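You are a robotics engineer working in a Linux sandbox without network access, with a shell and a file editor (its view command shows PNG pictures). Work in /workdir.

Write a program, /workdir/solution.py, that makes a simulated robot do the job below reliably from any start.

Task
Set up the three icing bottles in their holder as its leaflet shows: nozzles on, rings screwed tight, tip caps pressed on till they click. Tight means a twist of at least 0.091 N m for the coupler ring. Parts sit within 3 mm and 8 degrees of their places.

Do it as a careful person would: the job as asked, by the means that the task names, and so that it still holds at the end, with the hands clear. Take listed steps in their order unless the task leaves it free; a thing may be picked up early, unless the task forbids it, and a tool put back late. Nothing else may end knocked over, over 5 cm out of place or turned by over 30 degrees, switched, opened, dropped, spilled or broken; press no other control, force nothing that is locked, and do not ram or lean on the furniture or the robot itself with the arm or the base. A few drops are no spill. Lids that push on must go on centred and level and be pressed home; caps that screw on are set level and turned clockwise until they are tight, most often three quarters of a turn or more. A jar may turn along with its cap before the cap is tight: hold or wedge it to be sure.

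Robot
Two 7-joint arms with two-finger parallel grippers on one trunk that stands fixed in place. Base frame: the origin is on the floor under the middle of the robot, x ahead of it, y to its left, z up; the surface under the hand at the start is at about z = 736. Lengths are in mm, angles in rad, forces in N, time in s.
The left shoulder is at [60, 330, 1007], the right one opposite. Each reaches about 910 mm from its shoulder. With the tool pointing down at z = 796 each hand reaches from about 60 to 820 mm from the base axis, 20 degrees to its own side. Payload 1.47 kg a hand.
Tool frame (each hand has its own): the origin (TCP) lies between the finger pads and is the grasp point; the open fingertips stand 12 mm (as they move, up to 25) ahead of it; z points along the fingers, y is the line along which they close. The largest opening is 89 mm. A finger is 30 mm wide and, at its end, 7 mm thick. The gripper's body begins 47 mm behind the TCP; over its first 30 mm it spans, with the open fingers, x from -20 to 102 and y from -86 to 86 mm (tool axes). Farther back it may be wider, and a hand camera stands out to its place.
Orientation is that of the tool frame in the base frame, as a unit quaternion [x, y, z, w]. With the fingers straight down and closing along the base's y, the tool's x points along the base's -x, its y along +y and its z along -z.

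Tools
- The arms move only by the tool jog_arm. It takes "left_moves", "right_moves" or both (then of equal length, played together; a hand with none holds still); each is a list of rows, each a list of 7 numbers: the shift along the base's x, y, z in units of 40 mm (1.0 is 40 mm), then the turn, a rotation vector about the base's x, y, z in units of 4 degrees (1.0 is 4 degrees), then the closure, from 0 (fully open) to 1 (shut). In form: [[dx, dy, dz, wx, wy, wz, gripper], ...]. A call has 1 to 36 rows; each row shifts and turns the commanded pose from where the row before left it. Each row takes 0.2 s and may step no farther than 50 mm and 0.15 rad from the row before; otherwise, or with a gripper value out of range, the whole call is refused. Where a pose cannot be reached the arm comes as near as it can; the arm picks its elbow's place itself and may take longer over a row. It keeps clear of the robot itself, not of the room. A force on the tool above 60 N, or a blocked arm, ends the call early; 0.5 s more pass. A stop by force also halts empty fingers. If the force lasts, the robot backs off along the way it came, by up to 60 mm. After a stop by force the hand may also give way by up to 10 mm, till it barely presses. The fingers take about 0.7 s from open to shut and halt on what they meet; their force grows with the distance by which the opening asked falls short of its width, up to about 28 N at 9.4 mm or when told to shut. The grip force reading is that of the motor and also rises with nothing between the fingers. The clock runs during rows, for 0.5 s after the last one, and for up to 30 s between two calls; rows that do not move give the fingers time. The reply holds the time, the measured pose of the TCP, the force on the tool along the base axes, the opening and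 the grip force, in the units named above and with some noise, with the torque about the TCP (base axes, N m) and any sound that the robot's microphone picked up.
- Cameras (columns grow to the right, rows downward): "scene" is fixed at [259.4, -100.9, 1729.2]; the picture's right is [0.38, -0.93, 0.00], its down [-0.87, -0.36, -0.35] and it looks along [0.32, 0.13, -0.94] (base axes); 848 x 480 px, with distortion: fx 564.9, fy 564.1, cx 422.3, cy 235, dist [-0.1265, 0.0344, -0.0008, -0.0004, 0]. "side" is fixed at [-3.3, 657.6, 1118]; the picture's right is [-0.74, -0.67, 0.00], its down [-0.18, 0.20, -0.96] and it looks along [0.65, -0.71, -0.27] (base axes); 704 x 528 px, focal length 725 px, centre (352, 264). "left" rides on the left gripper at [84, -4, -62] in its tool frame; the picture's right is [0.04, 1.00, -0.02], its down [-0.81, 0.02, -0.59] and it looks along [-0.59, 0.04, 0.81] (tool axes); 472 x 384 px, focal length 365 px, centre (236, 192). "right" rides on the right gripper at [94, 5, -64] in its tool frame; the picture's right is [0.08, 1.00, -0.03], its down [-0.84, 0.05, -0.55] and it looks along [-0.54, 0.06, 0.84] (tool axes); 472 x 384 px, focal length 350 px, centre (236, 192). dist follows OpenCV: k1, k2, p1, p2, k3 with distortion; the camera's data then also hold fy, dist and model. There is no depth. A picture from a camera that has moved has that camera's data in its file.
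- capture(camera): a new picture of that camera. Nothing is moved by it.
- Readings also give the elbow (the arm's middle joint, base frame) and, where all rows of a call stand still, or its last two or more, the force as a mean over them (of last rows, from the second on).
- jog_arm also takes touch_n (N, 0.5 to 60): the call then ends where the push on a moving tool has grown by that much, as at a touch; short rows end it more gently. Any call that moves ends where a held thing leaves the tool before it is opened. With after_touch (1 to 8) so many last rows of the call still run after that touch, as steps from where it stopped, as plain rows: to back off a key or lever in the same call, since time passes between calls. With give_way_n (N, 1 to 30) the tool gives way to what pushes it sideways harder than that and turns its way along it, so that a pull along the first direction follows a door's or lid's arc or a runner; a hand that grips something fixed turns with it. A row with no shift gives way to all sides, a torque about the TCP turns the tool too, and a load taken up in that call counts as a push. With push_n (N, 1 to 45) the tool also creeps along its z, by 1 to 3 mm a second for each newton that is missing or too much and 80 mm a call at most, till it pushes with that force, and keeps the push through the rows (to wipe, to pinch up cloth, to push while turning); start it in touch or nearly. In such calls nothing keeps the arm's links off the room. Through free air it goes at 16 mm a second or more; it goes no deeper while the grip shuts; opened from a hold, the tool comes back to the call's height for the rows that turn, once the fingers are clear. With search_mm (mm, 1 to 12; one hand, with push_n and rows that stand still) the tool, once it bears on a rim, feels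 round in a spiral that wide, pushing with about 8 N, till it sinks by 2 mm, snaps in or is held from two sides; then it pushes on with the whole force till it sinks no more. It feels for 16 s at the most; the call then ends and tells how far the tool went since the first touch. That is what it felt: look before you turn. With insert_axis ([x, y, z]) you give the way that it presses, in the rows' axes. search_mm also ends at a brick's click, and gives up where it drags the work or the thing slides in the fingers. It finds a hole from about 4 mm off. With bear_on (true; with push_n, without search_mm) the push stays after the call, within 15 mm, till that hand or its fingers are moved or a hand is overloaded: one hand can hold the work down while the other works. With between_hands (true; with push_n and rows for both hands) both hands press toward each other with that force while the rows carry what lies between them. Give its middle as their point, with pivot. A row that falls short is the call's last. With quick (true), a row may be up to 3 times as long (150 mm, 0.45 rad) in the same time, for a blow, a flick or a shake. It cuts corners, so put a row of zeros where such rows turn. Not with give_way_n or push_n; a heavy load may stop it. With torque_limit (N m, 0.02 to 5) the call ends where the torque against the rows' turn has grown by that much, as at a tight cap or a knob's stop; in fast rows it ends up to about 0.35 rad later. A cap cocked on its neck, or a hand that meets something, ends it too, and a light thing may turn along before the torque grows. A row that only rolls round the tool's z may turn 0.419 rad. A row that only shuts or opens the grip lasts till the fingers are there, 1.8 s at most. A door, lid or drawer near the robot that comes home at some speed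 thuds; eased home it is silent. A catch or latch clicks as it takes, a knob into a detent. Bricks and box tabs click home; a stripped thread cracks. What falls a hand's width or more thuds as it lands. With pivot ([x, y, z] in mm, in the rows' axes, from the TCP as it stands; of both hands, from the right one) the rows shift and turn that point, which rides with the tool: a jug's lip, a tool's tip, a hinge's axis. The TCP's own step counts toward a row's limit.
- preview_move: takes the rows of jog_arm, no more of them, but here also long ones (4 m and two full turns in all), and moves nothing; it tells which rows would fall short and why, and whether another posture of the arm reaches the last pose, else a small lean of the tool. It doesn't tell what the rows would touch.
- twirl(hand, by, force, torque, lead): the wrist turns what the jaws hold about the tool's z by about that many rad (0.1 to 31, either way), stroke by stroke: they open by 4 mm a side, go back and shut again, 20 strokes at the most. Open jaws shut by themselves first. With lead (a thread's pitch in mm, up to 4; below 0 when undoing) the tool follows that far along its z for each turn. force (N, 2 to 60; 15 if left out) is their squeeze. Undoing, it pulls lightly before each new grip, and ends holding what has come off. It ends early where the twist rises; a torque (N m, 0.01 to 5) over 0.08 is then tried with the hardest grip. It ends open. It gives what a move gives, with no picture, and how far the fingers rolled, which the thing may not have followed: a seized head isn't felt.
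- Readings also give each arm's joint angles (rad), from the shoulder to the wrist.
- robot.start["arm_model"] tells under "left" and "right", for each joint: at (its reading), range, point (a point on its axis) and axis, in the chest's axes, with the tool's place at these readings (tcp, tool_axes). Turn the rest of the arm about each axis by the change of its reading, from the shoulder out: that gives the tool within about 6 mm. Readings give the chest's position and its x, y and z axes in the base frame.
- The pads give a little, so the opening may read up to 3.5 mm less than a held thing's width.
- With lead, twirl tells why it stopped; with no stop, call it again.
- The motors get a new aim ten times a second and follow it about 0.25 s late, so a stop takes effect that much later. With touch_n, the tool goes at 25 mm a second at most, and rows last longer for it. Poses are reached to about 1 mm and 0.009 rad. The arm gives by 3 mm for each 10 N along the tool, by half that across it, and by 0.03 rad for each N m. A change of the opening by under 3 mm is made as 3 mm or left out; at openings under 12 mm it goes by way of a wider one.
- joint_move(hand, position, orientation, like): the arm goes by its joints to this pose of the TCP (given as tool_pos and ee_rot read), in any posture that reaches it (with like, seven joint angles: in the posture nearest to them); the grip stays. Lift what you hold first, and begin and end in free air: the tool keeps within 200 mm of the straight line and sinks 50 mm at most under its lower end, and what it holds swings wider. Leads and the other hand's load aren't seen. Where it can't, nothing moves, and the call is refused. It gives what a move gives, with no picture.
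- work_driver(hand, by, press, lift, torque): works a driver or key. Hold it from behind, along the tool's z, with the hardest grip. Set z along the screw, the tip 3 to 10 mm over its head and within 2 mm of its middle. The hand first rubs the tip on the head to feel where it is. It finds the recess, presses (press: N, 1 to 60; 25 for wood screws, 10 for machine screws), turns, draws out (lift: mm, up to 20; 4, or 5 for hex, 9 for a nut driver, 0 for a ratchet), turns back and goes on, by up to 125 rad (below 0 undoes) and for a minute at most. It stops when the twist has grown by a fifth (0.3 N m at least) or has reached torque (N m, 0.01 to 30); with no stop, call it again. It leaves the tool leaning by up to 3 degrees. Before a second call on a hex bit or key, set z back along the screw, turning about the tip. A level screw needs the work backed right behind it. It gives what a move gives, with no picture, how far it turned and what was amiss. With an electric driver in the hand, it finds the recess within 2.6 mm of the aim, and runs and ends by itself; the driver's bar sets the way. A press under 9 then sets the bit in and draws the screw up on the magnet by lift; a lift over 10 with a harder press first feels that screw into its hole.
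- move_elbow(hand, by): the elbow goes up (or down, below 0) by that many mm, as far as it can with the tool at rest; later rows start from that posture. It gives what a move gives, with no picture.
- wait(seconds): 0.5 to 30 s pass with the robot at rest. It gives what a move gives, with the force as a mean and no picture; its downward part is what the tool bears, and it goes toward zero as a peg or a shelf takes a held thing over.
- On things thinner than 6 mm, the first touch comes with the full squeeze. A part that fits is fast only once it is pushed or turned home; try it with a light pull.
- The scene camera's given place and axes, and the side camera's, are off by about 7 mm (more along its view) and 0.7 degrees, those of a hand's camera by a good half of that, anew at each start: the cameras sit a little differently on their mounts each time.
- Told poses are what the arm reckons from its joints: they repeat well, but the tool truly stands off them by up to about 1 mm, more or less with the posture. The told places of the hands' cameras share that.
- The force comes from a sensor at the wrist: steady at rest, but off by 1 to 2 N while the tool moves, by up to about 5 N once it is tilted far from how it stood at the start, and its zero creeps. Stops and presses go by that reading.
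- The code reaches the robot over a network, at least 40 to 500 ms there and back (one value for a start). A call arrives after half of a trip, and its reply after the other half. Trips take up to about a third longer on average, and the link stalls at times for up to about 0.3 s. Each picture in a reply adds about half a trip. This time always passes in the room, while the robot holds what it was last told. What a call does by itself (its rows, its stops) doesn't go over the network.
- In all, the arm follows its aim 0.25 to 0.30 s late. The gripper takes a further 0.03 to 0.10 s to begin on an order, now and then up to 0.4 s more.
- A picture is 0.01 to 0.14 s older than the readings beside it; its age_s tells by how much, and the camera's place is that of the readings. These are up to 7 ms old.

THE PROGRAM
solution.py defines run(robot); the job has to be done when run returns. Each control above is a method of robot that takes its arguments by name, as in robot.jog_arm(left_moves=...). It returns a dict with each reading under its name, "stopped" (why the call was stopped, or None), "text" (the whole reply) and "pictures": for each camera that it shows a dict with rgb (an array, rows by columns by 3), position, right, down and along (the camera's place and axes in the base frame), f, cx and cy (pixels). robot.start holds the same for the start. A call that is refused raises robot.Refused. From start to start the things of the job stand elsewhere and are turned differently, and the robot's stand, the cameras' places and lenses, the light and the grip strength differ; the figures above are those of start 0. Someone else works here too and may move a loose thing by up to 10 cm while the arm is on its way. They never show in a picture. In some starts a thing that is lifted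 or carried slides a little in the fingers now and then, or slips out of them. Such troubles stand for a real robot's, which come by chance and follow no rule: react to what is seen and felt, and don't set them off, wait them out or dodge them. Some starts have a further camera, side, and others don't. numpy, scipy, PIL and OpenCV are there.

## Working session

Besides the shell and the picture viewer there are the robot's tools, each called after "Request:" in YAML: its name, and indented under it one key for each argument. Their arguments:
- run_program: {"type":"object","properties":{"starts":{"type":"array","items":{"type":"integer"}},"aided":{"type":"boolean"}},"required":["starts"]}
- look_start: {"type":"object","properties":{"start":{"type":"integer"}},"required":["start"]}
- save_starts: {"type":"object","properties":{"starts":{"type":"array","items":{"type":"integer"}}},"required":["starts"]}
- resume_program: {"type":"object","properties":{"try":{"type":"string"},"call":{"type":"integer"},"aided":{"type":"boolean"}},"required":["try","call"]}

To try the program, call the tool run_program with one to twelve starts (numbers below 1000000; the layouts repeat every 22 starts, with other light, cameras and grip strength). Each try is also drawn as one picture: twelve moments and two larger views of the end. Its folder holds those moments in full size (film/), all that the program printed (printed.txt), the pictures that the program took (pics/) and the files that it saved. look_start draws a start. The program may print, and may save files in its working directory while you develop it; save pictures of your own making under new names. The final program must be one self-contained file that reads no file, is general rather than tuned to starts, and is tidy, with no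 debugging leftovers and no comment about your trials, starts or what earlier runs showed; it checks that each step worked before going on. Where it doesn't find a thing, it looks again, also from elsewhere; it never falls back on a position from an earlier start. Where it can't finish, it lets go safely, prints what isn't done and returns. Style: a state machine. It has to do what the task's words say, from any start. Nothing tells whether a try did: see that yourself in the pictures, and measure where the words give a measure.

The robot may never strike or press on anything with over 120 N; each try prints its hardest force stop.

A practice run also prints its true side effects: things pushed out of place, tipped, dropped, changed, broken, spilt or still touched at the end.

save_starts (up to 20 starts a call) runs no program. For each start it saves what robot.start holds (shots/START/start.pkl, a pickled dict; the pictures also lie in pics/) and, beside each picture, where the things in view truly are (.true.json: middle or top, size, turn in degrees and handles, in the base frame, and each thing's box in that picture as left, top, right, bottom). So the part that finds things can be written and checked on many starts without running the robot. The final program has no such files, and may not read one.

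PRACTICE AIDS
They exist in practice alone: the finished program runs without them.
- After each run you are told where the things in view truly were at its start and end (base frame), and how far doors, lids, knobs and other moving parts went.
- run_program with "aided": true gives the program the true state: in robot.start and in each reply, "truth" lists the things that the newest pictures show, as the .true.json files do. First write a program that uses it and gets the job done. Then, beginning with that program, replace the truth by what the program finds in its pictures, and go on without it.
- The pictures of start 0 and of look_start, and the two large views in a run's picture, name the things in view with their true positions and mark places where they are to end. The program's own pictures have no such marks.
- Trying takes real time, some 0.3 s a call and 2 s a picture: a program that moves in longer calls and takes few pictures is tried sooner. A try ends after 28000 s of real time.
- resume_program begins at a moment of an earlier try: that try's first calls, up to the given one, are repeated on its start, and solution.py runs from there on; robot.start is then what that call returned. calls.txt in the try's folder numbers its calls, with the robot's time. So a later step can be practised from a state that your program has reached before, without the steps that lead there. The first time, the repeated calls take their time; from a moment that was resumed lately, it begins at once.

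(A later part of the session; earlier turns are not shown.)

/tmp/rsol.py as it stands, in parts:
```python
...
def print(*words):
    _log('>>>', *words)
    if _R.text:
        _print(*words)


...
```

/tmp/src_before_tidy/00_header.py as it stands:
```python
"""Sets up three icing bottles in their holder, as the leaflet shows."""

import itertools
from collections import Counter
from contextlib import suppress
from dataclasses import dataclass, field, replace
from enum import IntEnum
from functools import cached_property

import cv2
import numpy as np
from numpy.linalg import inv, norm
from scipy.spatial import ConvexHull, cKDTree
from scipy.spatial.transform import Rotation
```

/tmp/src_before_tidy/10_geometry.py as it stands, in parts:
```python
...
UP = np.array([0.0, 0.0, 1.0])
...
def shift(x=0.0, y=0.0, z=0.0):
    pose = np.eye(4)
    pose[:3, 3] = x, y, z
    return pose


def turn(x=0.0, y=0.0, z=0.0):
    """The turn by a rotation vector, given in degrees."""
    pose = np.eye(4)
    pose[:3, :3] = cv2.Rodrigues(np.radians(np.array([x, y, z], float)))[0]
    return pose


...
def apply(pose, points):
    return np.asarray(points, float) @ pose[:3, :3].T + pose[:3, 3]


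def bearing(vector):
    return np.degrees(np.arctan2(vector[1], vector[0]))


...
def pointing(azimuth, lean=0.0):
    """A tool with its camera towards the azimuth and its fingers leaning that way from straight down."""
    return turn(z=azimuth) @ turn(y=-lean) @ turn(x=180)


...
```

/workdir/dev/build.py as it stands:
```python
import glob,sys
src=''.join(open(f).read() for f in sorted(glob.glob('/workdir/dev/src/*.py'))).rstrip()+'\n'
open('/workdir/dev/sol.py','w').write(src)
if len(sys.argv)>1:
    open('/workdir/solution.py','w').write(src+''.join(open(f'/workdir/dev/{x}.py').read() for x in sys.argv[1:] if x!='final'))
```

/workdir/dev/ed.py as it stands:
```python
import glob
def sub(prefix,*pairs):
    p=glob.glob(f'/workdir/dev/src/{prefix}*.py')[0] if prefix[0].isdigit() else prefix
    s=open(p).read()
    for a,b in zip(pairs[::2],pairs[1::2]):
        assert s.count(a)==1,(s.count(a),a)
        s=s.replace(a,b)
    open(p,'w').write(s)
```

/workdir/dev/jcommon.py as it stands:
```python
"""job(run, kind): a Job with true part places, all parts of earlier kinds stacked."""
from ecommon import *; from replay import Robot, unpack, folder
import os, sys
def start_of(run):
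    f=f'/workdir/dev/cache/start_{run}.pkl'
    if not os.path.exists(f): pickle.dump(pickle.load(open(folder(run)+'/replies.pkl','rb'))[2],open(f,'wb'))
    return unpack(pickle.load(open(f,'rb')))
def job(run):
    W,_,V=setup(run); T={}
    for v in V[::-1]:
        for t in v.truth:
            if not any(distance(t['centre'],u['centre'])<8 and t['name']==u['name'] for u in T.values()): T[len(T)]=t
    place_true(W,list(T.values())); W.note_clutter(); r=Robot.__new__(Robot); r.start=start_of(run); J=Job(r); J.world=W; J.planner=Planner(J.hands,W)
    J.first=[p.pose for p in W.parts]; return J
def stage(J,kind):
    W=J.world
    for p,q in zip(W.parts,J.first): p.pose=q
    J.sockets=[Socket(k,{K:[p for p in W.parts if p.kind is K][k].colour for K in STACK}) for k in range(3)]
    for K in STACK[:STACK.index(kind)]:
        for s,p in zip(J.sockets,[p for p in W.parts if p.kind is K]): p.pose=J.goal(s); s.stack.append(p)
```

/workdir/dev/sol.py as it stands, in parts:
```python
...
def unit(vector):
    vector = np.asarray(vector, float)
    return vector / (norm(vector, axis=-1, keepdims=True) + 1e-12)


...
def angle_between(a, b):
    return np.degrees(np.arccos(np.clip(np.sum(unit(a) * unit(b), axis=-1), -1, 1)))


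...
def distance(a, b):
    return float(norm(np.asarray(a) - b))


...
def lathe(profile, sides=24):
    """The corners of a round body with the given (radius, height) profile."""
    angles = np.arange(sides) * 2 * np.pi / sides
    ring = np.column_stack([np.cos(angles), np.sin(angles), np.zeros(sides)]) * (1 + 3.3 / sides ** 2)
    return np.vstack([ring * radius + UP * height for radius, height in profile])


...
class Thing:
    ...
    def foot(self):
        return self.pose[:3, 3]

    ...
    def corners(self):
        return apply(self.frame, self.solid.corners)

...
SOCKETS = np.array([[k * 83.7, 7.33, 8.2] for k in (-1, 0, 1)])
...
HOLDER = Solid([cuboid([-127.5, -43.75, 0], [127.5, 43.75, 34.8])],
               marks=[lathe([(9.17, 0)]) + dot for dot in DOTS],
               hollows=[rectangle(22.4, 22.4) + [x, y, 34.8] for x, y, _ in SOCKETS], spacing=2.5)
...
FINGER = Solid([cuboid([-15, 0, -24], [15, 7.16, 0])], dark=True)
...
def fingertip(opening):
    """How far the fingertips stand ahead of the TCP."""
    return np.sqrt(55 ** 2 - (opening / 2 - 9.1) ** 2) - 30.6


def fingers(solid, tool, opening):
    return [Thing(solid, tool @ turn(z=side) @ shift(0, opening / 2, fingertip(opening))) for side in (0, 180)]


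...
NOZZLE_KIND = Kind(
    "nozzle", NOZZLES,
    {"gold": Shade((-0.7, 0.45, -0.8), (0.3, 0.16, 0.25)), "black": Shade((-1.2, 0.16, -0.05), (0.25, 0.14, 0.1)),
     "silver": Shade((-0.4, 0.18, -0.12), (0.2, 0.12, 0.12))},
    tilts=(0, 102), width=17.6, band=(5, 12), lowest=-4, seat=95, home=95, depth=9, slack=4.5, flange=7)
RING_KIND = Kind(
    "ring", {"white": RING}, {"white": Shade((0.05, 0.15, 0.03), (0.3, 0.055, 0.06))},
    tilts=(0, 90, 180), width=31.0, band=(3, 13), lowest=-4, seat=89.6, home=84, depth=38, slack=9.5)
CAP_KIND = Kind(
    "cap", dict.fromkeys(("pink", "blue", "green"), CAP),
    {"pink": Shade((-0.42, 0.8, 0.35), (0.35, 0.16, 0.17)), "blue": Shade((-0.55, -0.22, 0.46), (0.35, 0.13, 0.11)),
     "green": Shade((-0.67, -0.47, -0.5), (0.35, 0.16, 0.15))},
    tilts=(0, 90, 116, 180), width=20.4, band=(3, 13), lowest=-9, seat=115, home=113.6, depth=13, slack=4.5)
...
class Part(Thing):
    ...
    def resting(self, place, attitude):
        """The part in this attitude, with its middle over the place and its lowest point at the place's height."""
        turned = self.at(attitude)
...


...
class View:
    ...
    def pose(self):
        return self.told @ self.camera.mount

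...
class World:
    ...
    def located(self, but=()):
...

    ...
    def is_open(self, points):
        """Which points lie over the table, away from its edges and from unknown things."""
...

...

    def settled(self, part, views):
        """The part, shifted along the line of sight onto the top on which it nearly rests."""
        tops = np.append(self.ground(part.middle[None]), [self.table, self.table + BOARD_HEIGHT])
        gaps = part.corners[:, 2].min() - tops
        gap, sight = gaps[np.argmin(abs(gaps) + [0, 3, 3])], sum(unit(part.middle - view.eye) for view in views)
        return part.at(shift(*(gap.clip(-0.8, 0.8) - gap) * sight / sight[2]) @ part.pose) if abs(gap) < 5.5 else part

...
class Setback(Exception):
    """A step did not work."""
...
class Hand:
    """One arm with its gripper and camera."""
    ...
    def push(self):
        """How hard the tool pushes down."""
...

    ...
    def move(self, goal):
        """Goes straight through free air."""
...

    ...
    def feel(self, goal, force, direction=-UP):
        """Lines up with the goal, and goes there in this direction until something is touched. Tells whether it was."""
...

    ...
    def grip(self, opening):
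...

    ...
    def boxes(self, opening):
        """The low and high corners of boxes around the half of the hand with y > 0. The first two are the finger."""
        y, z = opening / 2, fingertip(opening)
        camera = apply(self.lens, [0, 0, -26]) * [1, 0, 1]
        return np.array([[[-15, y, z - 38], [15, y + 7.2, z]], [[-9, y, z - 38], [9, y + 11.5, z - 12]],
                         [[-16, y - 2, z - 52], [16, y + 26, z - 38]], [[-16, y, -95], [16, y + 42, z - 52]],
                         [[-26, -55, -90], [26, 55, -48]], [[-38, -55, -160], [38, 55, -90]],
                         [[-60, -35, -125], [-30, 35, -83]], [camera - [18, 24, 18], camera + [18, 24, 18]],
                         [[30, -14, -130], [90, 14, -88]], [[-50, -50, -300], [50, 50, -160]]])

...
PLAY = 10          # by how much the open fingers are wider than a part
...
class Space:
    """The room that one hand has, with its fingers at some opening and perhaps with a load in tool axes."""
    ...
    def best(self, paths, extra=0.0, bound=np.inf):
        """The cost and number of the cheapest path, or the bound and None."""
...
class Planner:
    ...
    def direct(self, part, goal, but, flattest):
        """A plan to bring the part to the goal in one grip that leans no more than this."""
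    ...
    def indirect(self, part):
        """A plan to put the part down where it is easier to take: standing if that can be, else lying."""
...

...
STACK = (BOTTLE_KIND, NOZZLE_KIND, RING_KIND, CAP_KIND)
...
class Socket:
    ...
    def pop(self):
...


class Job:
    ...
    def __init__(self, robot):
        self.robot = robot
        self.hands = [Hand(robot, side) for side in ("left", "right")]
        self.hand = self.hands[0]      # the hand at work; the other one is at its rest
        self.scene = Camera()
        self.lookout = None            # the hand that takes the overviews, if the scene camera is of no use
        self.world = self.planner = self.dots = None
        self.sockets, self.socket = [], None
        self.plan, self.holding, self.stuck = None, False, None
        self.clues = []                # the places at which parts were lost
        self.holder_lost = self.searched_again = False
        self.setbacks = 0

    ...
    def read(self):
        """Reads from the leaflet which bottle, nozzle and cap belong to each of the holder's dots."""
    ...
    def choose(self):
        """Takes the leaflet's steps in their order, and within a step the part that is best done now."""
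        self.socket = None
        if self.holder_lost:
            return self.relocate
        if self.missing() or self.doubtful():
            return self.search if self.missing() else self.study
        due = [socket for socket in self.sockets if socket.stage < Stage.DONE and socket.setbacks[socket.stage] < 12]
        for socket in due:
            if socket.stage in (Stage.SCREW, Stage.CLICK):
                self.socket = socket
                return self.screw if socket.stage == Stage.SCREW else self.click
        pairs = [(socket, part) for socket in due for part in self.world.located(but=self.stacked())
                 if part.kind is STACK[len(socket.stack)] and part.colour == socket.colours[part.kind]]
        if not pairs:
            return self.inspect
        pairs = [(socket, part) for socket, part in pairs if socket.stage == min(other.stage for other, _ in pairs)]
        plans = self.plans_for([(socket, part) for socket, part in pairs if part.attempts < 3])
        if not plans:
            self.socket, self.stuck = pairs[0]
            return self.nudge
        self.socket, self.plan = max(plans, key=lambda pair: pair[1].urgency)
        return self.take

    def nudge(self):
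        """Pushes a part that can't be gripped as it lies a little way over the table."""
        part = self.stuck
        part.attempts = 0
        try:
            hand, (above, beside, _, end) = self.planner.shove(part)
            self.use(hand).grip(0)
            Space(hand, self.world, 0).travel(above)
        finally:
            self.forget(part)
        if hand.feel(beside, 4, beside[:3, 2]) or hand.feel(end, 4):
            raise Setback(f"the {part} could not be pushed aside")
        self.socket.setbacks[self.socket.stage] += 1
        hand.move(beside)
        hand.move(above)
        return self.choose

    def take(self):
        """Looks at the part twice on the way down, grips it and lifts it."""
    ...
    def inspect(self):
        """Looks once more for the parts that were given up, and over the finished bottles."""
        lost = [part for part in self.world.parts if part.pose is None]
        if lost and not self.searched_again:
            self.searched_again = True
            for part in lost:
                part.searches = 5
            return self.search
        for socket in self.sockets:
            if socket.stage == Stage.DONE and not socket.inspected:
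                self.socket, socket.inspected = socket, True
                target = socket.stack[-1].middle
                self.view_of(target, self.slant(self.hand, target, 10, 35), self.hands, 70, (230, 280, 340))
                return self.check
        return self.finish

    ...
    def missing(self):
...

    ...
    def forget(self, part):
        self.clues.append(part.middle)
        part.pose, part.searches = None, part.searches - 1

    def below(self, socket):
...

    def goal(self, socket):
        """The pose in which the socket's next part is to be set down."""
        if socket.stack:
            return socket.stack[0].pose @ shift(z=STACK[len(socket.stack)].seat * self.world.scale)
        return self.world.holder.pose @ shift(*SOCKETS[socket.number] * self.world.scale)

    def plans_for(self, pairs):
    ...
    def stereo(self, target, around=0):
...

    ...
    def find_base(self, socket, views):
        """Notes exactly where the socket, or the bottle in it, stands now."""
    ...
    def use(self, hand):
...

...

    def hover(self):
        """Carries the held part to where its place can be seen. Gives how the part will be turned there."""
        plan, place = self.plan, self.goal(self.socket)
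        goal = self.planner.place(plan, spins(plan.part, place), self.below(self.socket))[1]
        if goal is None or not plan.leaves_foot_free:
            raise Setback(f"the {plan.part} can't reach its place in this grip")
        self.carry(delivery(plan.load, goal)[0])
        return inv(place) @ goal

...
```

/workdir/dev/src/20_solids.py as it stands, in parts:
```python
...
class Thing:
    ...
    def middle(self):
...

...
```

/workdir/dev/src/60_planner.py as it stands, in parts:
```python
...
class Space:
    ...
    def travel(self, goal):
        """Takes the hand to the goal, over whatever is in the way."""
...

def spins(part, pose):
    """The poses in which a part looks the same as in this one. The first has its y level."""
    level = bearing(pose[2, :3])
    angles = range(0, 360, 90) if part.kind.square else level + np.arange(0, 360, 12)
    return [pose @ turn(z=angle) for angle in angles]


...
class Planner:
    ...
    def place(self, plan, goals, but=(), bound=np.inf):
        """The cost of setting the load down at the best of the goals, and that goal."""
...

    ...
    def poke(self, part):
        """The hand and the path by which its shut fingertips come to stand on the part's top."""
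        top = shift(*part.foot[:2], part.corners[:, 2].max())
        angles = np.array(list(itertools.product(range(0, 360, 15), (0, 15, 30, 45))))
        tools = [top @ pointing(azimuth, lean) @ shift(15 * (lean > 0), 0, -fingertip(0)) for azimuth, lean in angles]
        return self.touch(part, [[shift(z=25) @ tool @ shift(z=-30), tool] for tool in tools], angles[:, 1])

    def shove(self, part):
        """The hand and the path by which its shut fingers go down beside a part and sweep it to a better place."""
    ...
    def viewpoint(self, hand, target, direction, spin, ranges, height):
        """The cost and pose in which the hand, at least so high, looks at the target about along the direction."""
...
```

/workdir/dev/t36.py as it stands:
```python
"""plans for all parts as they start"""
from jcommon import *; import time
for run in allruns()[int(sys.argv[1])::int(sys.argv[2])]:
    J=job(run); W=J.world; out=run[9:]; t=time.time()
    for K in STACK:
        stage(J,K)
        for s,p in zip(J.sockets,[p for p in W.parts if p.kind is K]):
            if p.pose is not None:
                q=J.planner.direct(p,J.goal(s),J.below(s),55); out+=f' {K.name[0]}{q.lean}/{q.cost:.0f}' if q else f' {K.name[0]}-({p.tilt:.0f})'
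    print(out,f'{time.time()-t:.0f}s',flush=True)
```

View /workdir/view/a.png

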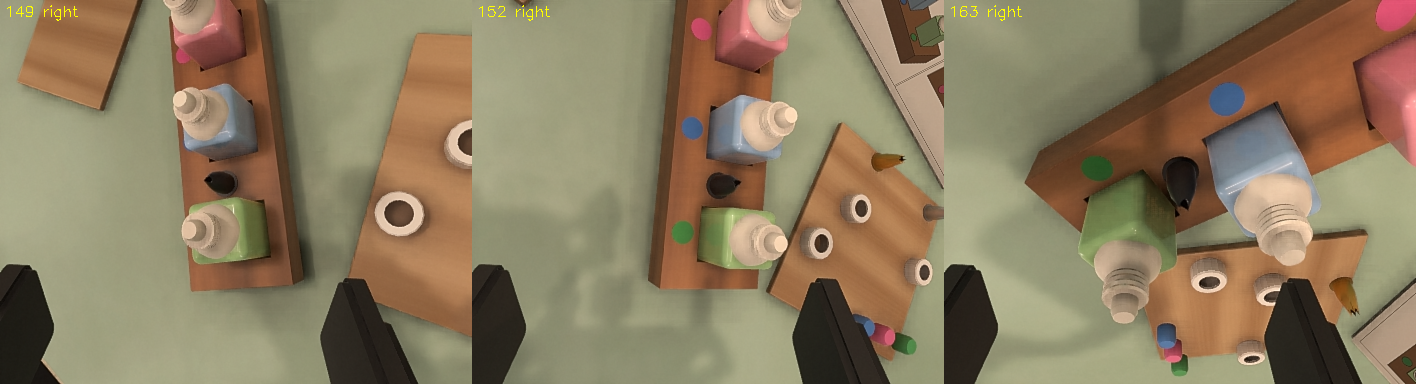

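```bash
cd /workdir/dev && cp -r src /tmp/src_before_comb && cp -r src cache/src_before_comb && cat > t48.py <<'E'
from jcommon import *
import time
np.set_printoptions(precision=0,suppress=True,linewidth=200)
old=Hand.boxes
def boxes(self,opening):
    b=old(self,opening); b[4]=[[-26,-55,-90],[26,55,-77]]
    return np.insert(b,4,[[-21,-55,-77],[21,55,-47]],axis=0)
Hand.boxes=boxes
runs=sorted(os.path.basename(f)[6:-4] for f in glob.glob('cache/start_*.pkl'))
def comb(J,gap):
    W=J.world; H=W.holder; paths=[]; extra=[]; tags=[]
    half,top=HOLDER.corners.max(0)[1:]
    for way,roll,lean,pitch in itertools.product((1,-1),(0,180),range(-48,49,12),(0,-4,4)):
        tool=H.pose@turn(y=pitch)@turn(x=lean*way)@pointing(roll)@shift(z=-fingertip(0))
        low=min(f.corners[:,2].min() for f in fingers(FINGER,tool,0))-H.foot[2]
        st=[shift(*apply(H.frame,[gap*SOCKETS[2,0]/2-0.6*pitch,way*y,top])-H.foot+UP*(4-low))@tool for y in np.linspace(-half-15,half-10,5)]
        paths.append([shift(z=20)@st[0]@shift(z=-30)]+st); extra.append(0.3*abs(lean)+2*abs(pitch)); tags.append((way,roll,lean,pitch))
    for margin in (6,3,1):
        opts=[(*Space(h,W,0,margin=margin).best(paths,np.array(extra)),h) for h in J.hands]
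        c,k,h=min(opts,key=lambda o:o[0])
        if k is not None: return f'm{margin} {h.side[0]} {c:.0f} {tags[k]}'
    return '---'
for run in runs[int(sys.argv[1])::2]:
    J=job(run); out=[]; t=time.time()
    for caps in (0,1):
        stage(J,CAP_KIND)
        if caps:
            for s,p in zip(J.sockets,[p for p in J.world.parts if p.kind is CAP_KIND]): p.pose=J.goal(s); s.stack.append(p)
        out+=[comb(J,g) for g in (-1,1)]
    H=J.world.holder; print(run[9:],H.foot[:2],round(bearing(H.pose[:,0])),round(J.world.scale,2),' | '.join(out),f'{time.time()-t:.0f}s',flush=True)
E
(timeout 570 python3 t48.py 0 > /tmp/a0 2>&1 &); timeout 570 python3 t48.py 1 > /tmp/a1 2>&1; sleep 8; cat /tmp/a0 /tmp/a1; grep -n "def pointing" -A6 src/10_geometry.py
```

```text
1 [585. -80.] 161 0.98 m3 r 33 (-1, 180, 0, 0) | m3 r 43 (1, 0, 0, 0) | m3 r 33 (-1, 180, 0, 0) | m3 r 43 (1, 0, 0, 0) 24s
0 [547. -22.] -142 1.0 m3 r 31 (1, 180, 0, 0) | m3 l 37 (-1, 0, 0, 0) | m3 r 32 (1, 180, 0, 0) | m3 l 38 (-1, 0, 0, 0) 29s
26 [603.  14.] 147 0.99 m3 l 31 (-1, 180, 0, 0) | m3 r 39 (1, 0, 0, 0) | m3 l 31 (-1, 180, 0, 0) | m3 r 39 (1, 0, 0, 0) 24s
11 [604.  76.] -9 0.91 m3 r 49 (1, 180, 0, 0) | m3 l 38 (-1, 0, 0, 0) | m3 r 49 (1, 180, 0, 0) | m3 l 38 (-1, 0, 0, 0) 31s
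21 [599. -18.] -116 1.02 m3 r 30 (1, 180, 0, 0) | m3 r 32 (1, 180, 0, 0) | m3 r 44 (1, 180, 36, 0) | m3 r 48 (1, 180, 48, 0) 24s
12 [638.  25.] -163 0.98 m3 l 36 (1, 180, 12, 0) | m3 l 43 (-1, 0, 0, 0) | m3 l 38 (1, 180, 0, 0) | m3 l 43 (-1, 0, 0, 0) 22s
14 [620. -51.] 165 1.03 m3 r 29 (-1, 180, 0, 0) | m3 l 29 (1, 180, 0, 0) | m3 l 45 (1, 180, 48, 0) | m3 l 45 (1, 180, 48, 0) 23s
17 [637. 140.] -142 0.94 m3 l 37 (1, 180, 0, 0) | m3 l 44 (-1, 0, 0, 0) | m3 l 37 (1, 180, 0, 0) | m3 l 44 (-1, 0, 0, 0) 18s
3 [613.  32.] 20 0.96 m3 l 43 (1, 180, 0, 0) | m3 l 34 (-1, 0, 0, 0) | m3 l 43 (1, 180, 0, 0) | m3 l 34 (-1, 0, 0, 0) 27s
2 [692.  20.] -142 1.02 m3 l 38 (1, 180, 24, 0) | m3 l 35 (1, 180, 12, 0) | m3 l 43 (1, 180, 36, 0) | m3 r 46 (1, 180, 48, 0) 15s
8 [586. -50.] 138 0.96 m3 l 33 (-1, 180, 0, 0) | m3 r 39 (1, 0, 0, 0) | m3 l 33 (-1, 180, 0, 0) | m3 r 39 (1, 0, 0, 0) 28s
18 [588.  11.] 118 0.99 m3 l 32 (-1, 180, 0, 0) | m3 r 35 (-1, 0, 0, 0) | m3 l 32 (-1, 180, 0, 0) | m3 r 35 (-1, 0, 0, 0) 23s
5 [618.  21.] 3 1.0 m3 l 44 (1, 180, 0, 0) | m3 l 31 (-1, 0, 0, 0) | m3 l 44 (1, 180, 0, 0) | m3 l 31 (-1, 0, 0, 0) 22s
13 [651.  -8.] -5 1.01 m3 r 43 (-1, 180, 0, 0) | m3 r 35 (1, 0, 12, 0) | m3 r 48 (1, 0, 48, 0) | m3 r 42 (1, 0, 36, 0) 21s
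16 [508.  15.] 156 0.97 m3 l 32 (1, 180, 0, 0) | m3 r 40 (1, 0, 0, 0) | m3 l 32 (1, 180, 0, 0) | m3 r 40 (1, 0, 0, 0) 37s
20 [644. -53.] 6 1.04 m3 r 28 (1, 0, 0, 0) | m3 r 29 (1, 0, 0, 0) | m3 r 45 (1, 0, 48, 0) | m3 r 44 (1, 0, 48, 0) 22s
7 [634.  88.] -88 0.95 m3 l 41 (-1, 180, 0, 0) | m3 l 36 (1, 0, 0, 0) | m3 l 41 (-1, 180, 0, 0) | m3 l 36 (1, 0, 0, 0) 24s
65:def pointing(azimuth, lean=0.0):
66-    """A tool with its camera towards the azimuth and its fingers leaning that way from straight down."""
67-    return turn(z=azimuth) @ turn(y=-lean) @ turn(x=180)
68-
69-
70-def near(a, b, length, angle):
71-    """Whether two poses lie within this length and angle of each other."""
```

```bash
cd /workdir/dev && cat t41.py; grep -n "def shove" -A26 ../runs/026_start13/solution.py; grep -n "def touch" -A10 ../runs/026_start13/solution.py; grep -n STATES debug.py; cat src/00_header.py
```

```text
"""planner coverage for small parts on the holder's top"""
from jcommon import *
import time,sol
lo,hi=map(int,sys.argv[1:3]); runs=sorted(os.path.basename(f)[6:-4] for f in glob.glob('cache/start_*.pkl'))
for n in range(lo,hi):
    rng=np.random.default_rng(n); J=job(runs[rng.integers(len(runs))]); W=J.world
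    kind=(CAP_KIND,RING_KIND,NOZZLE_KIND)[n%3]; stage(J,kind); part=[p for p in W.parts if p.kind is kind][0]
    others=cKDTree(np.vstack([p.surface for p in J.stacked()]))
    while True:
        loc=np.array([rng.choice([-1,1])*rng.uniform(28,56),rng.uniform(-25,35),34.8]); tilt=rng.choice(kind.tilts)
        q=part.resting(apply(W.holder.frame,loc),turn(z=rng.uniform(0,360))@turn(y=tilt))
        if others.query(q.surface)[0].min()>2: break
    part.pose=q.pose; s=J.sockets[0]; t=time.time()
    plan=J.planner.direct(part,J.goal(s),J.below(s),55) or J.planner.indirect(part)
    out=plan and f'lean {plan.lean} cost {plan.cost:.0f} {"stop" if plan.stopover is not None else ""} {getattr(plan,"narrowing","")}'
    if not plan or plan.cost>90:
        try: h,path=J.planner.shove(part); out=f'{out} shove way {(inv(W.holder.pose)[:3,:3]@(path[-1]-path[1])[:3,3])[:2].round()} lean {angle_between(path[1][:3,2],-UP):.0f}'
        except Setback:
            p=J.planner.direct(part,J.goal(s),J.below(s),100); out=f'{out} NOSHOVE flat {p and (p.lean,round(p.cost))}'
    print(n,kind.name,tilt,loc[:2].round(),'yaw',round(bearing(W.holder.pose[:,0])),out,f'{time.time()-t:.0f}s',flush=True)
1587:    def shove(self, part):
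1588-        """The hand and the path by which its shut fingers go down beside a part and sweep it to a better place."""
1589-        ground, space = part.corners[:, 2].min(), Space(self.hands[0], self.world, 0)
1590-        walls = cKDTree(space.points[space.points[:, 2] > ground + 3, :2])
1591-        paths, extra = [], []
1592-        for way in unit(lathe([(1, 0)], 24)):
1593-            rooms = walls.query(part.middle[:2] + np.outer(range(0, 51, 10), way[:2]))[0]
1594-            if rooms.min() < min(rooms[0] - 3, part.solid.radius) or not self.world.is_open(part.middle + 70 * way):
1595-                continue
1596-            reach = min(distance((part.middle + 50 * way)[:2], hand.chain.shoulder[:2]) for hand in self.hands)
1597-            unhandy = max(70 - rooms[-1], 0) + 0.5 * max(abs(reach - 500), 100)
1598-            for side, lean, roll, height in itertools.product(range(-40, 41, 20), (0, 18, 36), (0, 180), (4, 12)):
1599-                tool = turn(*way * side) @ pointing(bearing(-way), lean) @ turn(z=roll) @ shift(z=-fingertip(0))
1600-                tips = np.vstack([finger.corners for finger in fingers(FINGER, tool, 0)])
1601-                back = ((part.corners - part.middle) @ way).min() - (tips @ way).max() - 6
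1602-                tool = shift(*np.append(part.middle[:2], ground + height - tips[:, 2].min()) + back * way) @ tool
1603-                paths.append([shift(z=20) @ tool @ shift(z=-30)] + [shift(*by * way) @ tool for by in (0, 28, 56)])
1604-                extra.append(0.3 * (lean + abs(side)) + height + unhandy)
1605-        return self.touch(part, paths, extra)
1606-
1607-    def touch(self, part, paths, extra):
1608-        """The hand and the best of these paths for its shut fingers."""
1609-        options = [(*Space(hand, self.world, 0, but=[part]).best(paths, extra), hand) for hand in self.hands if paths]
1610-        _, chosen, hand = min(options, key=lambda option: option[0], default=(0, None, None))
1611-        if chosen is None:
1612-            raise Setback(f"no hand can get at the {part}")
1613-        return hand, paths[chosen]
1607:    def touch(self, part, paths, extra):
1608-        """The hand and the best of these paths for its shut fingers."""
1609-        options = [(*Space(hand, self.world, 0, but=[part]).best(paths, extra), hand) for hand in self.hands if paths]
1610-        _, chosen, hand = min(options, key=lambda option: option[0], default=(0, None, None))
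1611-        if chosen is None:
1612-            raise Setback(f"no hand can get at the {part}")
1613-        return hand, paths[chosen]
1614-
1615-    def viewpoint(self, hand, target, direction, spin, ranges, height):
1616-        """The cost and pose in which the hand, at least so high, looks at the target about along the direction."""
1617-        outward = unit((target - hand.chain.shoulder) * [1, 1, 0])
110:    for name in STATES:
135:STATES = [n for n in 'overview calibrate read search choose take put_aside put_on check screw click recover finish inspect relocate study nudge'.split() if hasattr(Job, n)]
"""Sets up three icing bottles in their holder, as the leaflet shows.

Things are found by matching their shapes to the edges in the cameras' pictures. The job is a state machine:

    overview -> calibrate -> read -> search -> choose
    choose -> take -> put_on -> check -> choose        sets a bottle, nozzle, ring or cap in its place
    choose -> screw | click -> check -> choose         makes a ring or a cap fast
    choose -> take -> put_aside | nudge -> choose      turns or shifts a part that lies badly
    choose -> search | study | relocate -> choose      finds what has been moved or dropped
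    choose -> inspect -> finish

A step that does not work raises a Setback, which leads to the state recover.
Poses are 4 x 4 matrices in the base frame, lengths are in mm, and angles other than the joints' are in degrees.
"""

import itertools
from collections import Counter
from contextlib import suppress
from dataclasses import dataclass, field, replace
from enum import IntEnum
from functools import cached_property

import cv2
import numpy as np
from numpy.linalg import inv, norm
from scipy.spatial import ConvexHull, cKDTree
from scipy.spatial.transform import Rotation
```

```bash
cd /workdir/dev && python3 - <<'E'
import ed,re
s=open('src/60_planner.py').read()
a=s.index('    def shove(self, part):'); b=s.index('    def viewpoint(')
s=s[:a]+'''    def shove(self, part):
        """The hand and the path by which its shut fingers go down beside a part and sweep it to a better place."""
        ground, space = part.corners[:, 2].min(), Space(self.hands[0], self.world, 0)
        walls = cKDTree(space.points[space.points[:, 2] > ground + 3, :2])
        paths, extra = [], []
        for way in unit(lathe([(1, 0)], 24) @ self.world.holder.pose[:3, :3].T):
            rooms = walls.query(part.middle[:2] + np.outer(range(0, 51, 10), way[:2]))[0]
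            if rooms.min() < min(rooms[0] - 3, part.solid.radius) or not self.world.is_open(part.middle + 70 * way):
                continue
            unhandy = max(70 - rooms[-1], 0) + self.remoteness(part.middle + 50 * way)
            for side, lean, roll, height in itertools.product(range(-40, 41, 20), (0, 18, 36), (0, 180), (4, 12)):
                tool = turn(*way * side) @ pointing(bearing(-way), lean) @ turn(z=roll) @ shift(z=-fingertip(0))
                tips = np.vstack([finger.corners for finger in fingers(FINGER, tool, 0)])
                back = ((part.corners - part.middle) @ way).min() - (tips @ way).max() - 6
                tool = shift(*np.append(part.middle[:2], ground + height - tips[:, 2].min()) + back * way) @ tool
                paths.append([drawn_back(tool)] + [shift(*by * way) @ tool for by in (0, 28, 56)])
                extra.append(0.3 * (lean + abs(side)) + height + unhandy)
        return self.touch(paths, extra, [part])

    def comb(self, first, second):
        """The hand and the path by which its shut fingers sweep across the holder between two bottles' feet."""
        _, half, top = HOLDER.corners.max(0) * self.world.scale
        gap = shift(*(first + second) / 2) @ turn(z=bearing(second - first)) @ shift(*-SOCKETS[1] * self.world.scale)
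        paths, extra = [], []
        for way, roll, lean in itertools.product((1, -1), (0, 180), range(-48, 49, 12)):
            tool = shift(z=top + 4 + abs(lean) / 9) @ turn(x=lean) @ pointing(roll) @ shift(z=-fingertip(0))
            stations = [gap @ shift(y=way * across) @ tool for across in np.linspace(-half - 20, half - 6, 5)]
            paths.append([drawn_back(stations[0])] + stations)
            extra.append(0.3 * abs(lean) + self.remoteness(apply(gap, [0, 100 * way, 0])))
        return self.touch(paths, extra, margin=2)

    def remoteness(self, place):
        """The cost of having to fetch a part from this place."""
        reach = min(distance(place[:2], hand.chain.shoulder[:2]) for hand in self.hands)
        return 0.5 * max(abs(reach - 500), 100)

    def touch(self, paths, extra, but=(), margin=6):
        """The hand and the best of these paths for its shut fingers."""
        options = [(*Space(hand, self.world, 0, but=but, margin=margin).best(paths, extra), hand)
                   for hand in self.hands if paths]
        _, chosen, hand = min(options, key=lambda option: option[0], default=(0, None, None))
        if chosen is None:
            raise Setback("no hand has the room to push")
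        return hand, paths[chosen]

'''+s[b:]
open('src/60_planner.py','w').write(s)
ed.sub('60','''        return self.touch(part, [[shift(z=25) @ tool @ shift(z=-30), tool] for tool in tools], angles[:, 1])''',
'''        return self.touch([[drawn_back(tool), tool] for tool in tools], angles[:, 1], [part])''',
'''def spins(part, pose):''','''def drawn_back(tool):
    """The pose from which the shut fingers come to this one."""
    return shift(z=25) @ tool @ shift(z=-30)


def spins(part, pose):''')
ed.sub('55','''                         [[-26, -55, -90], [26, 55, -48]], [[-38, -55, -160], [38, 55, -90]],
                         [[-60, -35, -125], [-30, 35, -83]], [camera - [18, 24, 18], camera + [18, 24, 18]],
                         [[30, -14, -130], [90, 14, -88]], [[-50, -50, -300], [50, 50, -160]]])''',
'''                         [[-22, -55, -77], [22, 55, -47]], [[-26, -55, -90], [26, 55, -77]],
                         [[-38, -55, -160], [38, 55, -90]], [[-60, -35, -125], [-30, 35, -83]],
                         [camera - [18, 24, 18], camera + [18, 24, 18]], [[30, -14, -130], [90, 14, -88]],
                         [[-50, -50, -300], [50, 50, -160]]])''')
ed.sub('45','''    def settled(self, part, views):''','''    def gaps_at(self, point):
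        """The numbers of the gaps between two sockets over which this point lies."""
        along, across, _ = apply(inv(self.holder.frame), point)
        return {gap for gap in GAPS if abs(along - SOCKETS[gap:gap + 2, 0].mean()) < 22 and abs(across) < 44}

    def settled(self, part, views):''')
ed.sub('70','''        self.clues = []                # the places at which parts were lost
''','''        self.clues = []                # the places at which parts were lost
        self.gaps = set()              # the gaps between the bottles in which a lost part may lie
''','''        if self.holder_lost:
            return self.relocate
        if self.missing() or''','''        if self.holder_lost or self.gaps:
            return self.relocate if self.holder_lost else self.comb
        if self.missing() or''',
'''        try:
            hand, (above, beside, _, end) = self.planner.shove(part)
            self.use(hand).grip(0)
            Space(hand, self.world, 0).travel(above)
        finally:
            self.forget(part)
        if hand.feel(beside, 4, beside[:3, 2]) or hand.feel(end, 4):
            raise Setback(f"the {part} could not be pushed aside")
        self.socket.setbacks[self.socket.stage] += 1
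        hand.move(beside)
        hand.move(above)
        return self.choose
''','''        try:
            if not self.world.gaps_at(part.middle):
                self.push(*self.planner.shove(part))
        finally:
            self.forget(part)
        self.socket.setbacks[self.socket.stage] += 1
        return self.choose

    def comb(self):
        """Sweeps out a gap between two bottles, where a part can hardly be seen or gripped."""
        gap = self.gaps.pop()
        sockets = self.sockets[gap:gap + 2]
        views = self.stereo(np.mean([apply(self.footing(socket), 60 * UP) for socket in sockets], axis=0))
        for socket in sockets:
            self.find_base(socket, views)
        hand, path = self.planner.comb(*(self.footing(socket)[:3, 3] for socket in sockets))
        self.clues.insert(0, 2 * path[-1][:3, 3] - path[-3][:3, 3])
        self.push(hand, path)
        return self.choose
''',
'''            self.searched_again = True
            for part in lost:
                part.searches = 5
            return self.search''','''            self.searched_again, self.gaps = True, set(GAPS)
            for part in lost:
                part.searches = 5
            return self.choose''',
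'''        self.clues.append(part.middle)
        part.pose, part.searches''','''        self.clues.append(part.middle)
        self.gaps |= self.world.gaps_at(part.middle)
        part.pose, part.searches''',
'''    def goal(self, socket):
        """The pose in which the socket's next part is to be set down."""
        if socket.stack:
            return socket.stack[0].pose @ shift(z=STACK[len(socket.stack)].seat * self.world.scale)
        return self.world.holder.pose @ shift(*SOCKETS[socket.number] * self.world.scale)
''','''    def footing(self, socket):
        """The pose in which the socket's bottle stands, or is to stand."""
        if socket.stack:
            return socket.stack[0].pose
        return self.world.holder.pose @ shift(*SOCKETS[socket.number] * self.world.scale)

    def goal(self, socket):
        """The pose in which the socket's next part is to be set down."""
        return self.footing(socket) @ shift(z=STACK[len(socket.stack)].seat * self.world.scale)
''',
'''    def hover(self):''','''    def push(self, hand, path):
        """Leads the shut fingers gently along the path, and back."""
        above, beside, *_, end = path
        self.use(hand).grip(0)
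        Space(hand, self.world, 0).travel(above)
        if hand.feel(beside, 4, beside[:3, 2]):
            raise Setback("the fingers met something on their way down")
        blocked = hand.feel(end, 4)
        hand.move(beside)
        hand.move(above)
        if blocked:
            raise Setback("the fingers met something that did not give way")

    def hover(self):''')
ed.sub('00','''    choose -> search | study | relocate -> choose      finds what has been moved or dropped
''','''    choose -> search | study | relocate -> choose      finds what has been moved or dropped
    choose -> comb -> choose                           sweeps out what has fallen between two bottles
''')
E
grep -n "^SOCKETS" -B2 -A3 src/20_solids.py; sed -i "s/relocate study nudge'/relocate study nudge comb'/" debug.py
```

```text
127-
128-
129:SOCKETS = np.array([[k * 83.7, 7.33, 8.2] for k in (-1, 0, 1)])
130-DOTS = np.array([[k * 83.7, -29.4, 34.8] for k in (-1, 0, 1)])
131-HOLDER = Solid([cuboid([-127.5, -43.75, 0], [127.5, 43.75, 34.8])],
132-               marks=[lathe([(9.17, 0)]) + dot for dot in DOTS],
```

```bash
cd /workdir/dev && python3 - <<'E'
import ed
ed.sub('20','''DOTS = np.array([[k * 83.7, -29.4''','''GAPS = range(len(SOCKETS) - 1)
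DOTS = np.array([[k * 83.7, -29.4''')
E
python3 build.py; awk 'length>120' sol.py; cat > t49.py <<'E'
"""comb coverage, and then planner coverage for a part that lies at the holder's foot"""
from jcommon import *
import time,sol
np.set_printoptions(precision=0,suppress=True,linewidth=200)
lo,hi=map(int,sys.argv[1:3]); runs=sorted(os.path.basename(f)[6:-4] for f in glob.glob('cache/start_*.pkl'))
for n in range(lo,hi):
    rng=np.random.default_rng(n); J=job(runs[n%len(runs)]); W=J.world
    kind=(CAP_KIND,RING_KIND,NOZZLE_KIND)[n%3]; stage(J,kind); part=[p for p in W.parts if p.kind is kind][0]; part.pose=None
    gap=rng.integers(2); t=time.time()
    try: h,path=J.planner.comb(*(J.footing(s)[:3,3] for s in J.sockets[gap:gap+2]))
    except Setback: print(n,'NO COMB'); continue
    way=np.sign((inv(W.holder.pose)[:3,:3]@(path[-1]-path[1])[:3,3])[1]); t1=time.time()-t
    others=cKDTree(np.vstack([p.surface for p in W.located()+[W.holder]]))
    while True:
        loc=np.array([(2*gap-1)*rng.uniform(34,50),way*rng.uniform(52,72),0]); tilt=rng.choice(kind.tilts); P=apply(W.holder.frame,loc); P[2]=W.ground(P[None])[0]
        q=part.resting(P,turn(z=rng.uniform(0,360))@turn(y=tilt))
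        if others.query(q.surface)[0].min()>2: break
    part.pose=q.pose; s=J.sockets[0]
    plan=J.planner.direct(part,J.goal(s),J.below(s),55) or J.planner.indirect(part)
    out=plan and f'lean {plan.lean} cost {plan.cost:.0f} {"stop" if plan.stopover is not None else ""} {plan.narrowing}'
    if not plan or plan.cost>90:
        try: h,path=J.planner.shove(part); out=f'{out} shove way {(inv(W.holder.pose)[:3,:3]@(path[-1]-path[1])[:3,3])[:2].round()} lean {angle_between(path[1][:3,2],-UP):.0f}'
        except Setback: out=f'{out} NOSHOVE'
    print(n,kind.name,tilt,loc[:2].round(),P[:2],out,f'{t1:.0f}s {time.time()-t:.0f}s',flush=True)
E
(timeout 570 python3 t49.py 0 18 > /tmp/a0 2>&1 &); timeout 570 python3 t49.py 18 36 > /tmp/a1 2>&1; sleep 8; cat /tmp/a0 /tmp/a1
```

```text
0 cap 116 [47. 70.] [ 519. -130.] lean 78 cost 72 stop 0 2s 11s
1 ring 90 [-43.  59.] [556.  71.] lean -45 cost 49  0 2s 2s
2 nozzle 0 [39. 68.] [557. -99.] lean 0 cost 31  0 2s 7s
3 cap 0 [ 38. -68.] [619.  51.] lean 55 cost 42  0 1s 7s
4 ring 180 [42. 72.] [529. -23.] lean -125 cost 32 stop 0 2s 14s
5 nozzle 102 [47. 62.] [512. -64.] None shove way [56. -0.] lean 40 2s 5s
6 cap 116 [-39. -59.] [560.  28.] None shove way [-56.   0.] lean 20 2s 5s
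7 ring 90 [48. 68.] [506.  22.] None shove way [-54.  14.] lean 40 1s 5s
8 nozzle 0 [ 50. -58.] [523. -38.] lean 0 cost 60  0 1s 4s
9 cap 180 [-39. -64.] [583. -45.] lean -125 cost 86 stop 0 2s 5s
10 ring 180 [ 37. -69.] [583.  79.] lean -125 cost 51 stop 0 1s 6s
11 nozzle 0 [-42. -64.] [604. -69.] lean 0 cost 37  0 1s 5s
12 cap 90 [49. 56.] [556. -94.] None shove way [-56.   0.] lean 40 1s 7s
13 ring 180 [48. 68.] [439. -27.] lean -125 cost 38 stop 0 2s 9s
14 nozzle 102 [-40. -66.] [629. 211.] lean -110 cost 27 stop 0 0s 6s
15 cap 116 [47. 59.] [686.  13.] None shove way [-56.   0.] lean 40 1s 3s
16 ring 180 [35. 68.] [646. 132.] lean -125 cost 51 stop 0 1s 4s
18 cap 90 [45. 58.] [ 525. -119.] None shove way [56. -0.] lean 40 2s 5s
19 ring 180 [39. 66.] [626. 104.] lean -125 cost 60 stop 0 1s 6s
20 nozzle 0 [45. 61.] [548. -98.] lean 0 cost 55  0 2s 5s
21 cap 180 [-44.  66.] [768.  -6.] None shove way [ 54. -14.] lean 52 0s 6s
22 ring 90 [37. 54.] [543. -11.] None shove way [56. -0.] lean 40 1s 5s
23 nozzle 0 [-44.  69.] [ 573. -128.] lean 0 cost 20  0 1s 4s
24 cap 90 [-40. -63.] [558.  24.] None shove way [-56.   0.] lean 20 3s 6s
25 ring 180 [43. 64.] [512.  18.] lean -125 cost 90 stop 0 1s 7s
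26 nozzle 102 [ 47. -63.] [520. -33.] None shove way [56.  0.] lean 20 1s 4s
27 cap 116 [-49. -68.] [573. -49.] lean -125 cost 75 stop 0 2s 6s
28 ring 180 [ 48. -67.] [574.  75.] lean -125 cost 51 stop 0 2s 8s
29 nozzle 0 [ 42. -62.] [688. -75.] lean 0 cost 45  0 1s 4s
30 cap 0 [-47.  69.] [ 648. -132.] lean 35 cost 43  0 1s 6s
31 ring 180 [35. 65.] [451. -30.] lean -125 cost 66 stop 0 2s 7s
32 nozzle 0 [ 43. -60.] [571. 159.] lean 0 cost 46  0 1s 4s
33 cap 90 [43. 70.] [680.  24.] lean -55 cost 39  0 1s 2s
34 ring 0 [-42. -68.] [557.  21.] lean 0 cost 30  0 3s 6s
35 nozzle 0 [-41. -71.] [565. 125.] lean 0 cost 30  0 0s 4s
```

```bash
cd /workdir/dev && python3 - <<'E'
import ed
ed.sub('60','''        best = None
        for narrowing, risk in ((0, 0), (PLAY / 2, 50)):
            if risk < bound:
                space = Space(hand, self.world, plan.opening - narrowing, but=[part])
                bound, chosen = space.best(paths, extra + 40 * hidden + 0.1 * across + risk, bound)
                if chosen is not None:
                    best = replace(plan, cost=bound, hold=inv(tools[chosen]) @ pose, narrowing=narrowing)
        return best
''','''        space = Space(hand, self.world, plan.opening, but=[part])
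        cost, chosen = space.best(paths, extra + 40 * hidden + 0.1 * across, bound)
        return None if chosen is None else replace(plan, cost=cost, hold=inv(tools[chosen]) @ pose)
''','''    narrowing: float = 0.0       # how much less than usual the fingers open to get at it
''','')
ed.sub('70','hand.grip(plan.opening - plan.narrowing)','hand.grip(plan.opening)')
E
sed -i 's/ {plan.narrowing}//' t49.py; python3 build.py debug stress3; timeout 300 python3 t49.py 0 2; timeout 200 python3 t36.py 0 4 | head -2
```

```text
0 cap 116 [47. 70.] [ 519. -130.] lean 78 cost 72 stop 1s 7s
1 ring 90 [-43.  59.] [556.  71.] lean -45 cost 49  1s 2s
0 b0/1 b0/1 b0/1 n0/0 n0/1 n0/1 r0/0 r0/0 r0/0 c0/2 c0/1 c0/2 4s
5 b0/2 b0/1 b12/13 n0/0 n0/0 n12/9 r0/3 r0/0 r12/11 c0/0 c0/0 c12/11 5s
Traceback (most recent call last):
  File "/workdir/dev/t36.py", line 10, in <module>
    print(out,f'{time.time()-t:.0f}s',flush=True)
    ~~~~~^^^^^^^^^^^^^^^^^^^^^^^^^^^^^^^^^^^^^^^^
BrokenPipeError: [Errno 32] Broken pipe
Exception ignored on flushing sys.stdout:
BrokenPipeError: [Errno 32] Broken pipe
```

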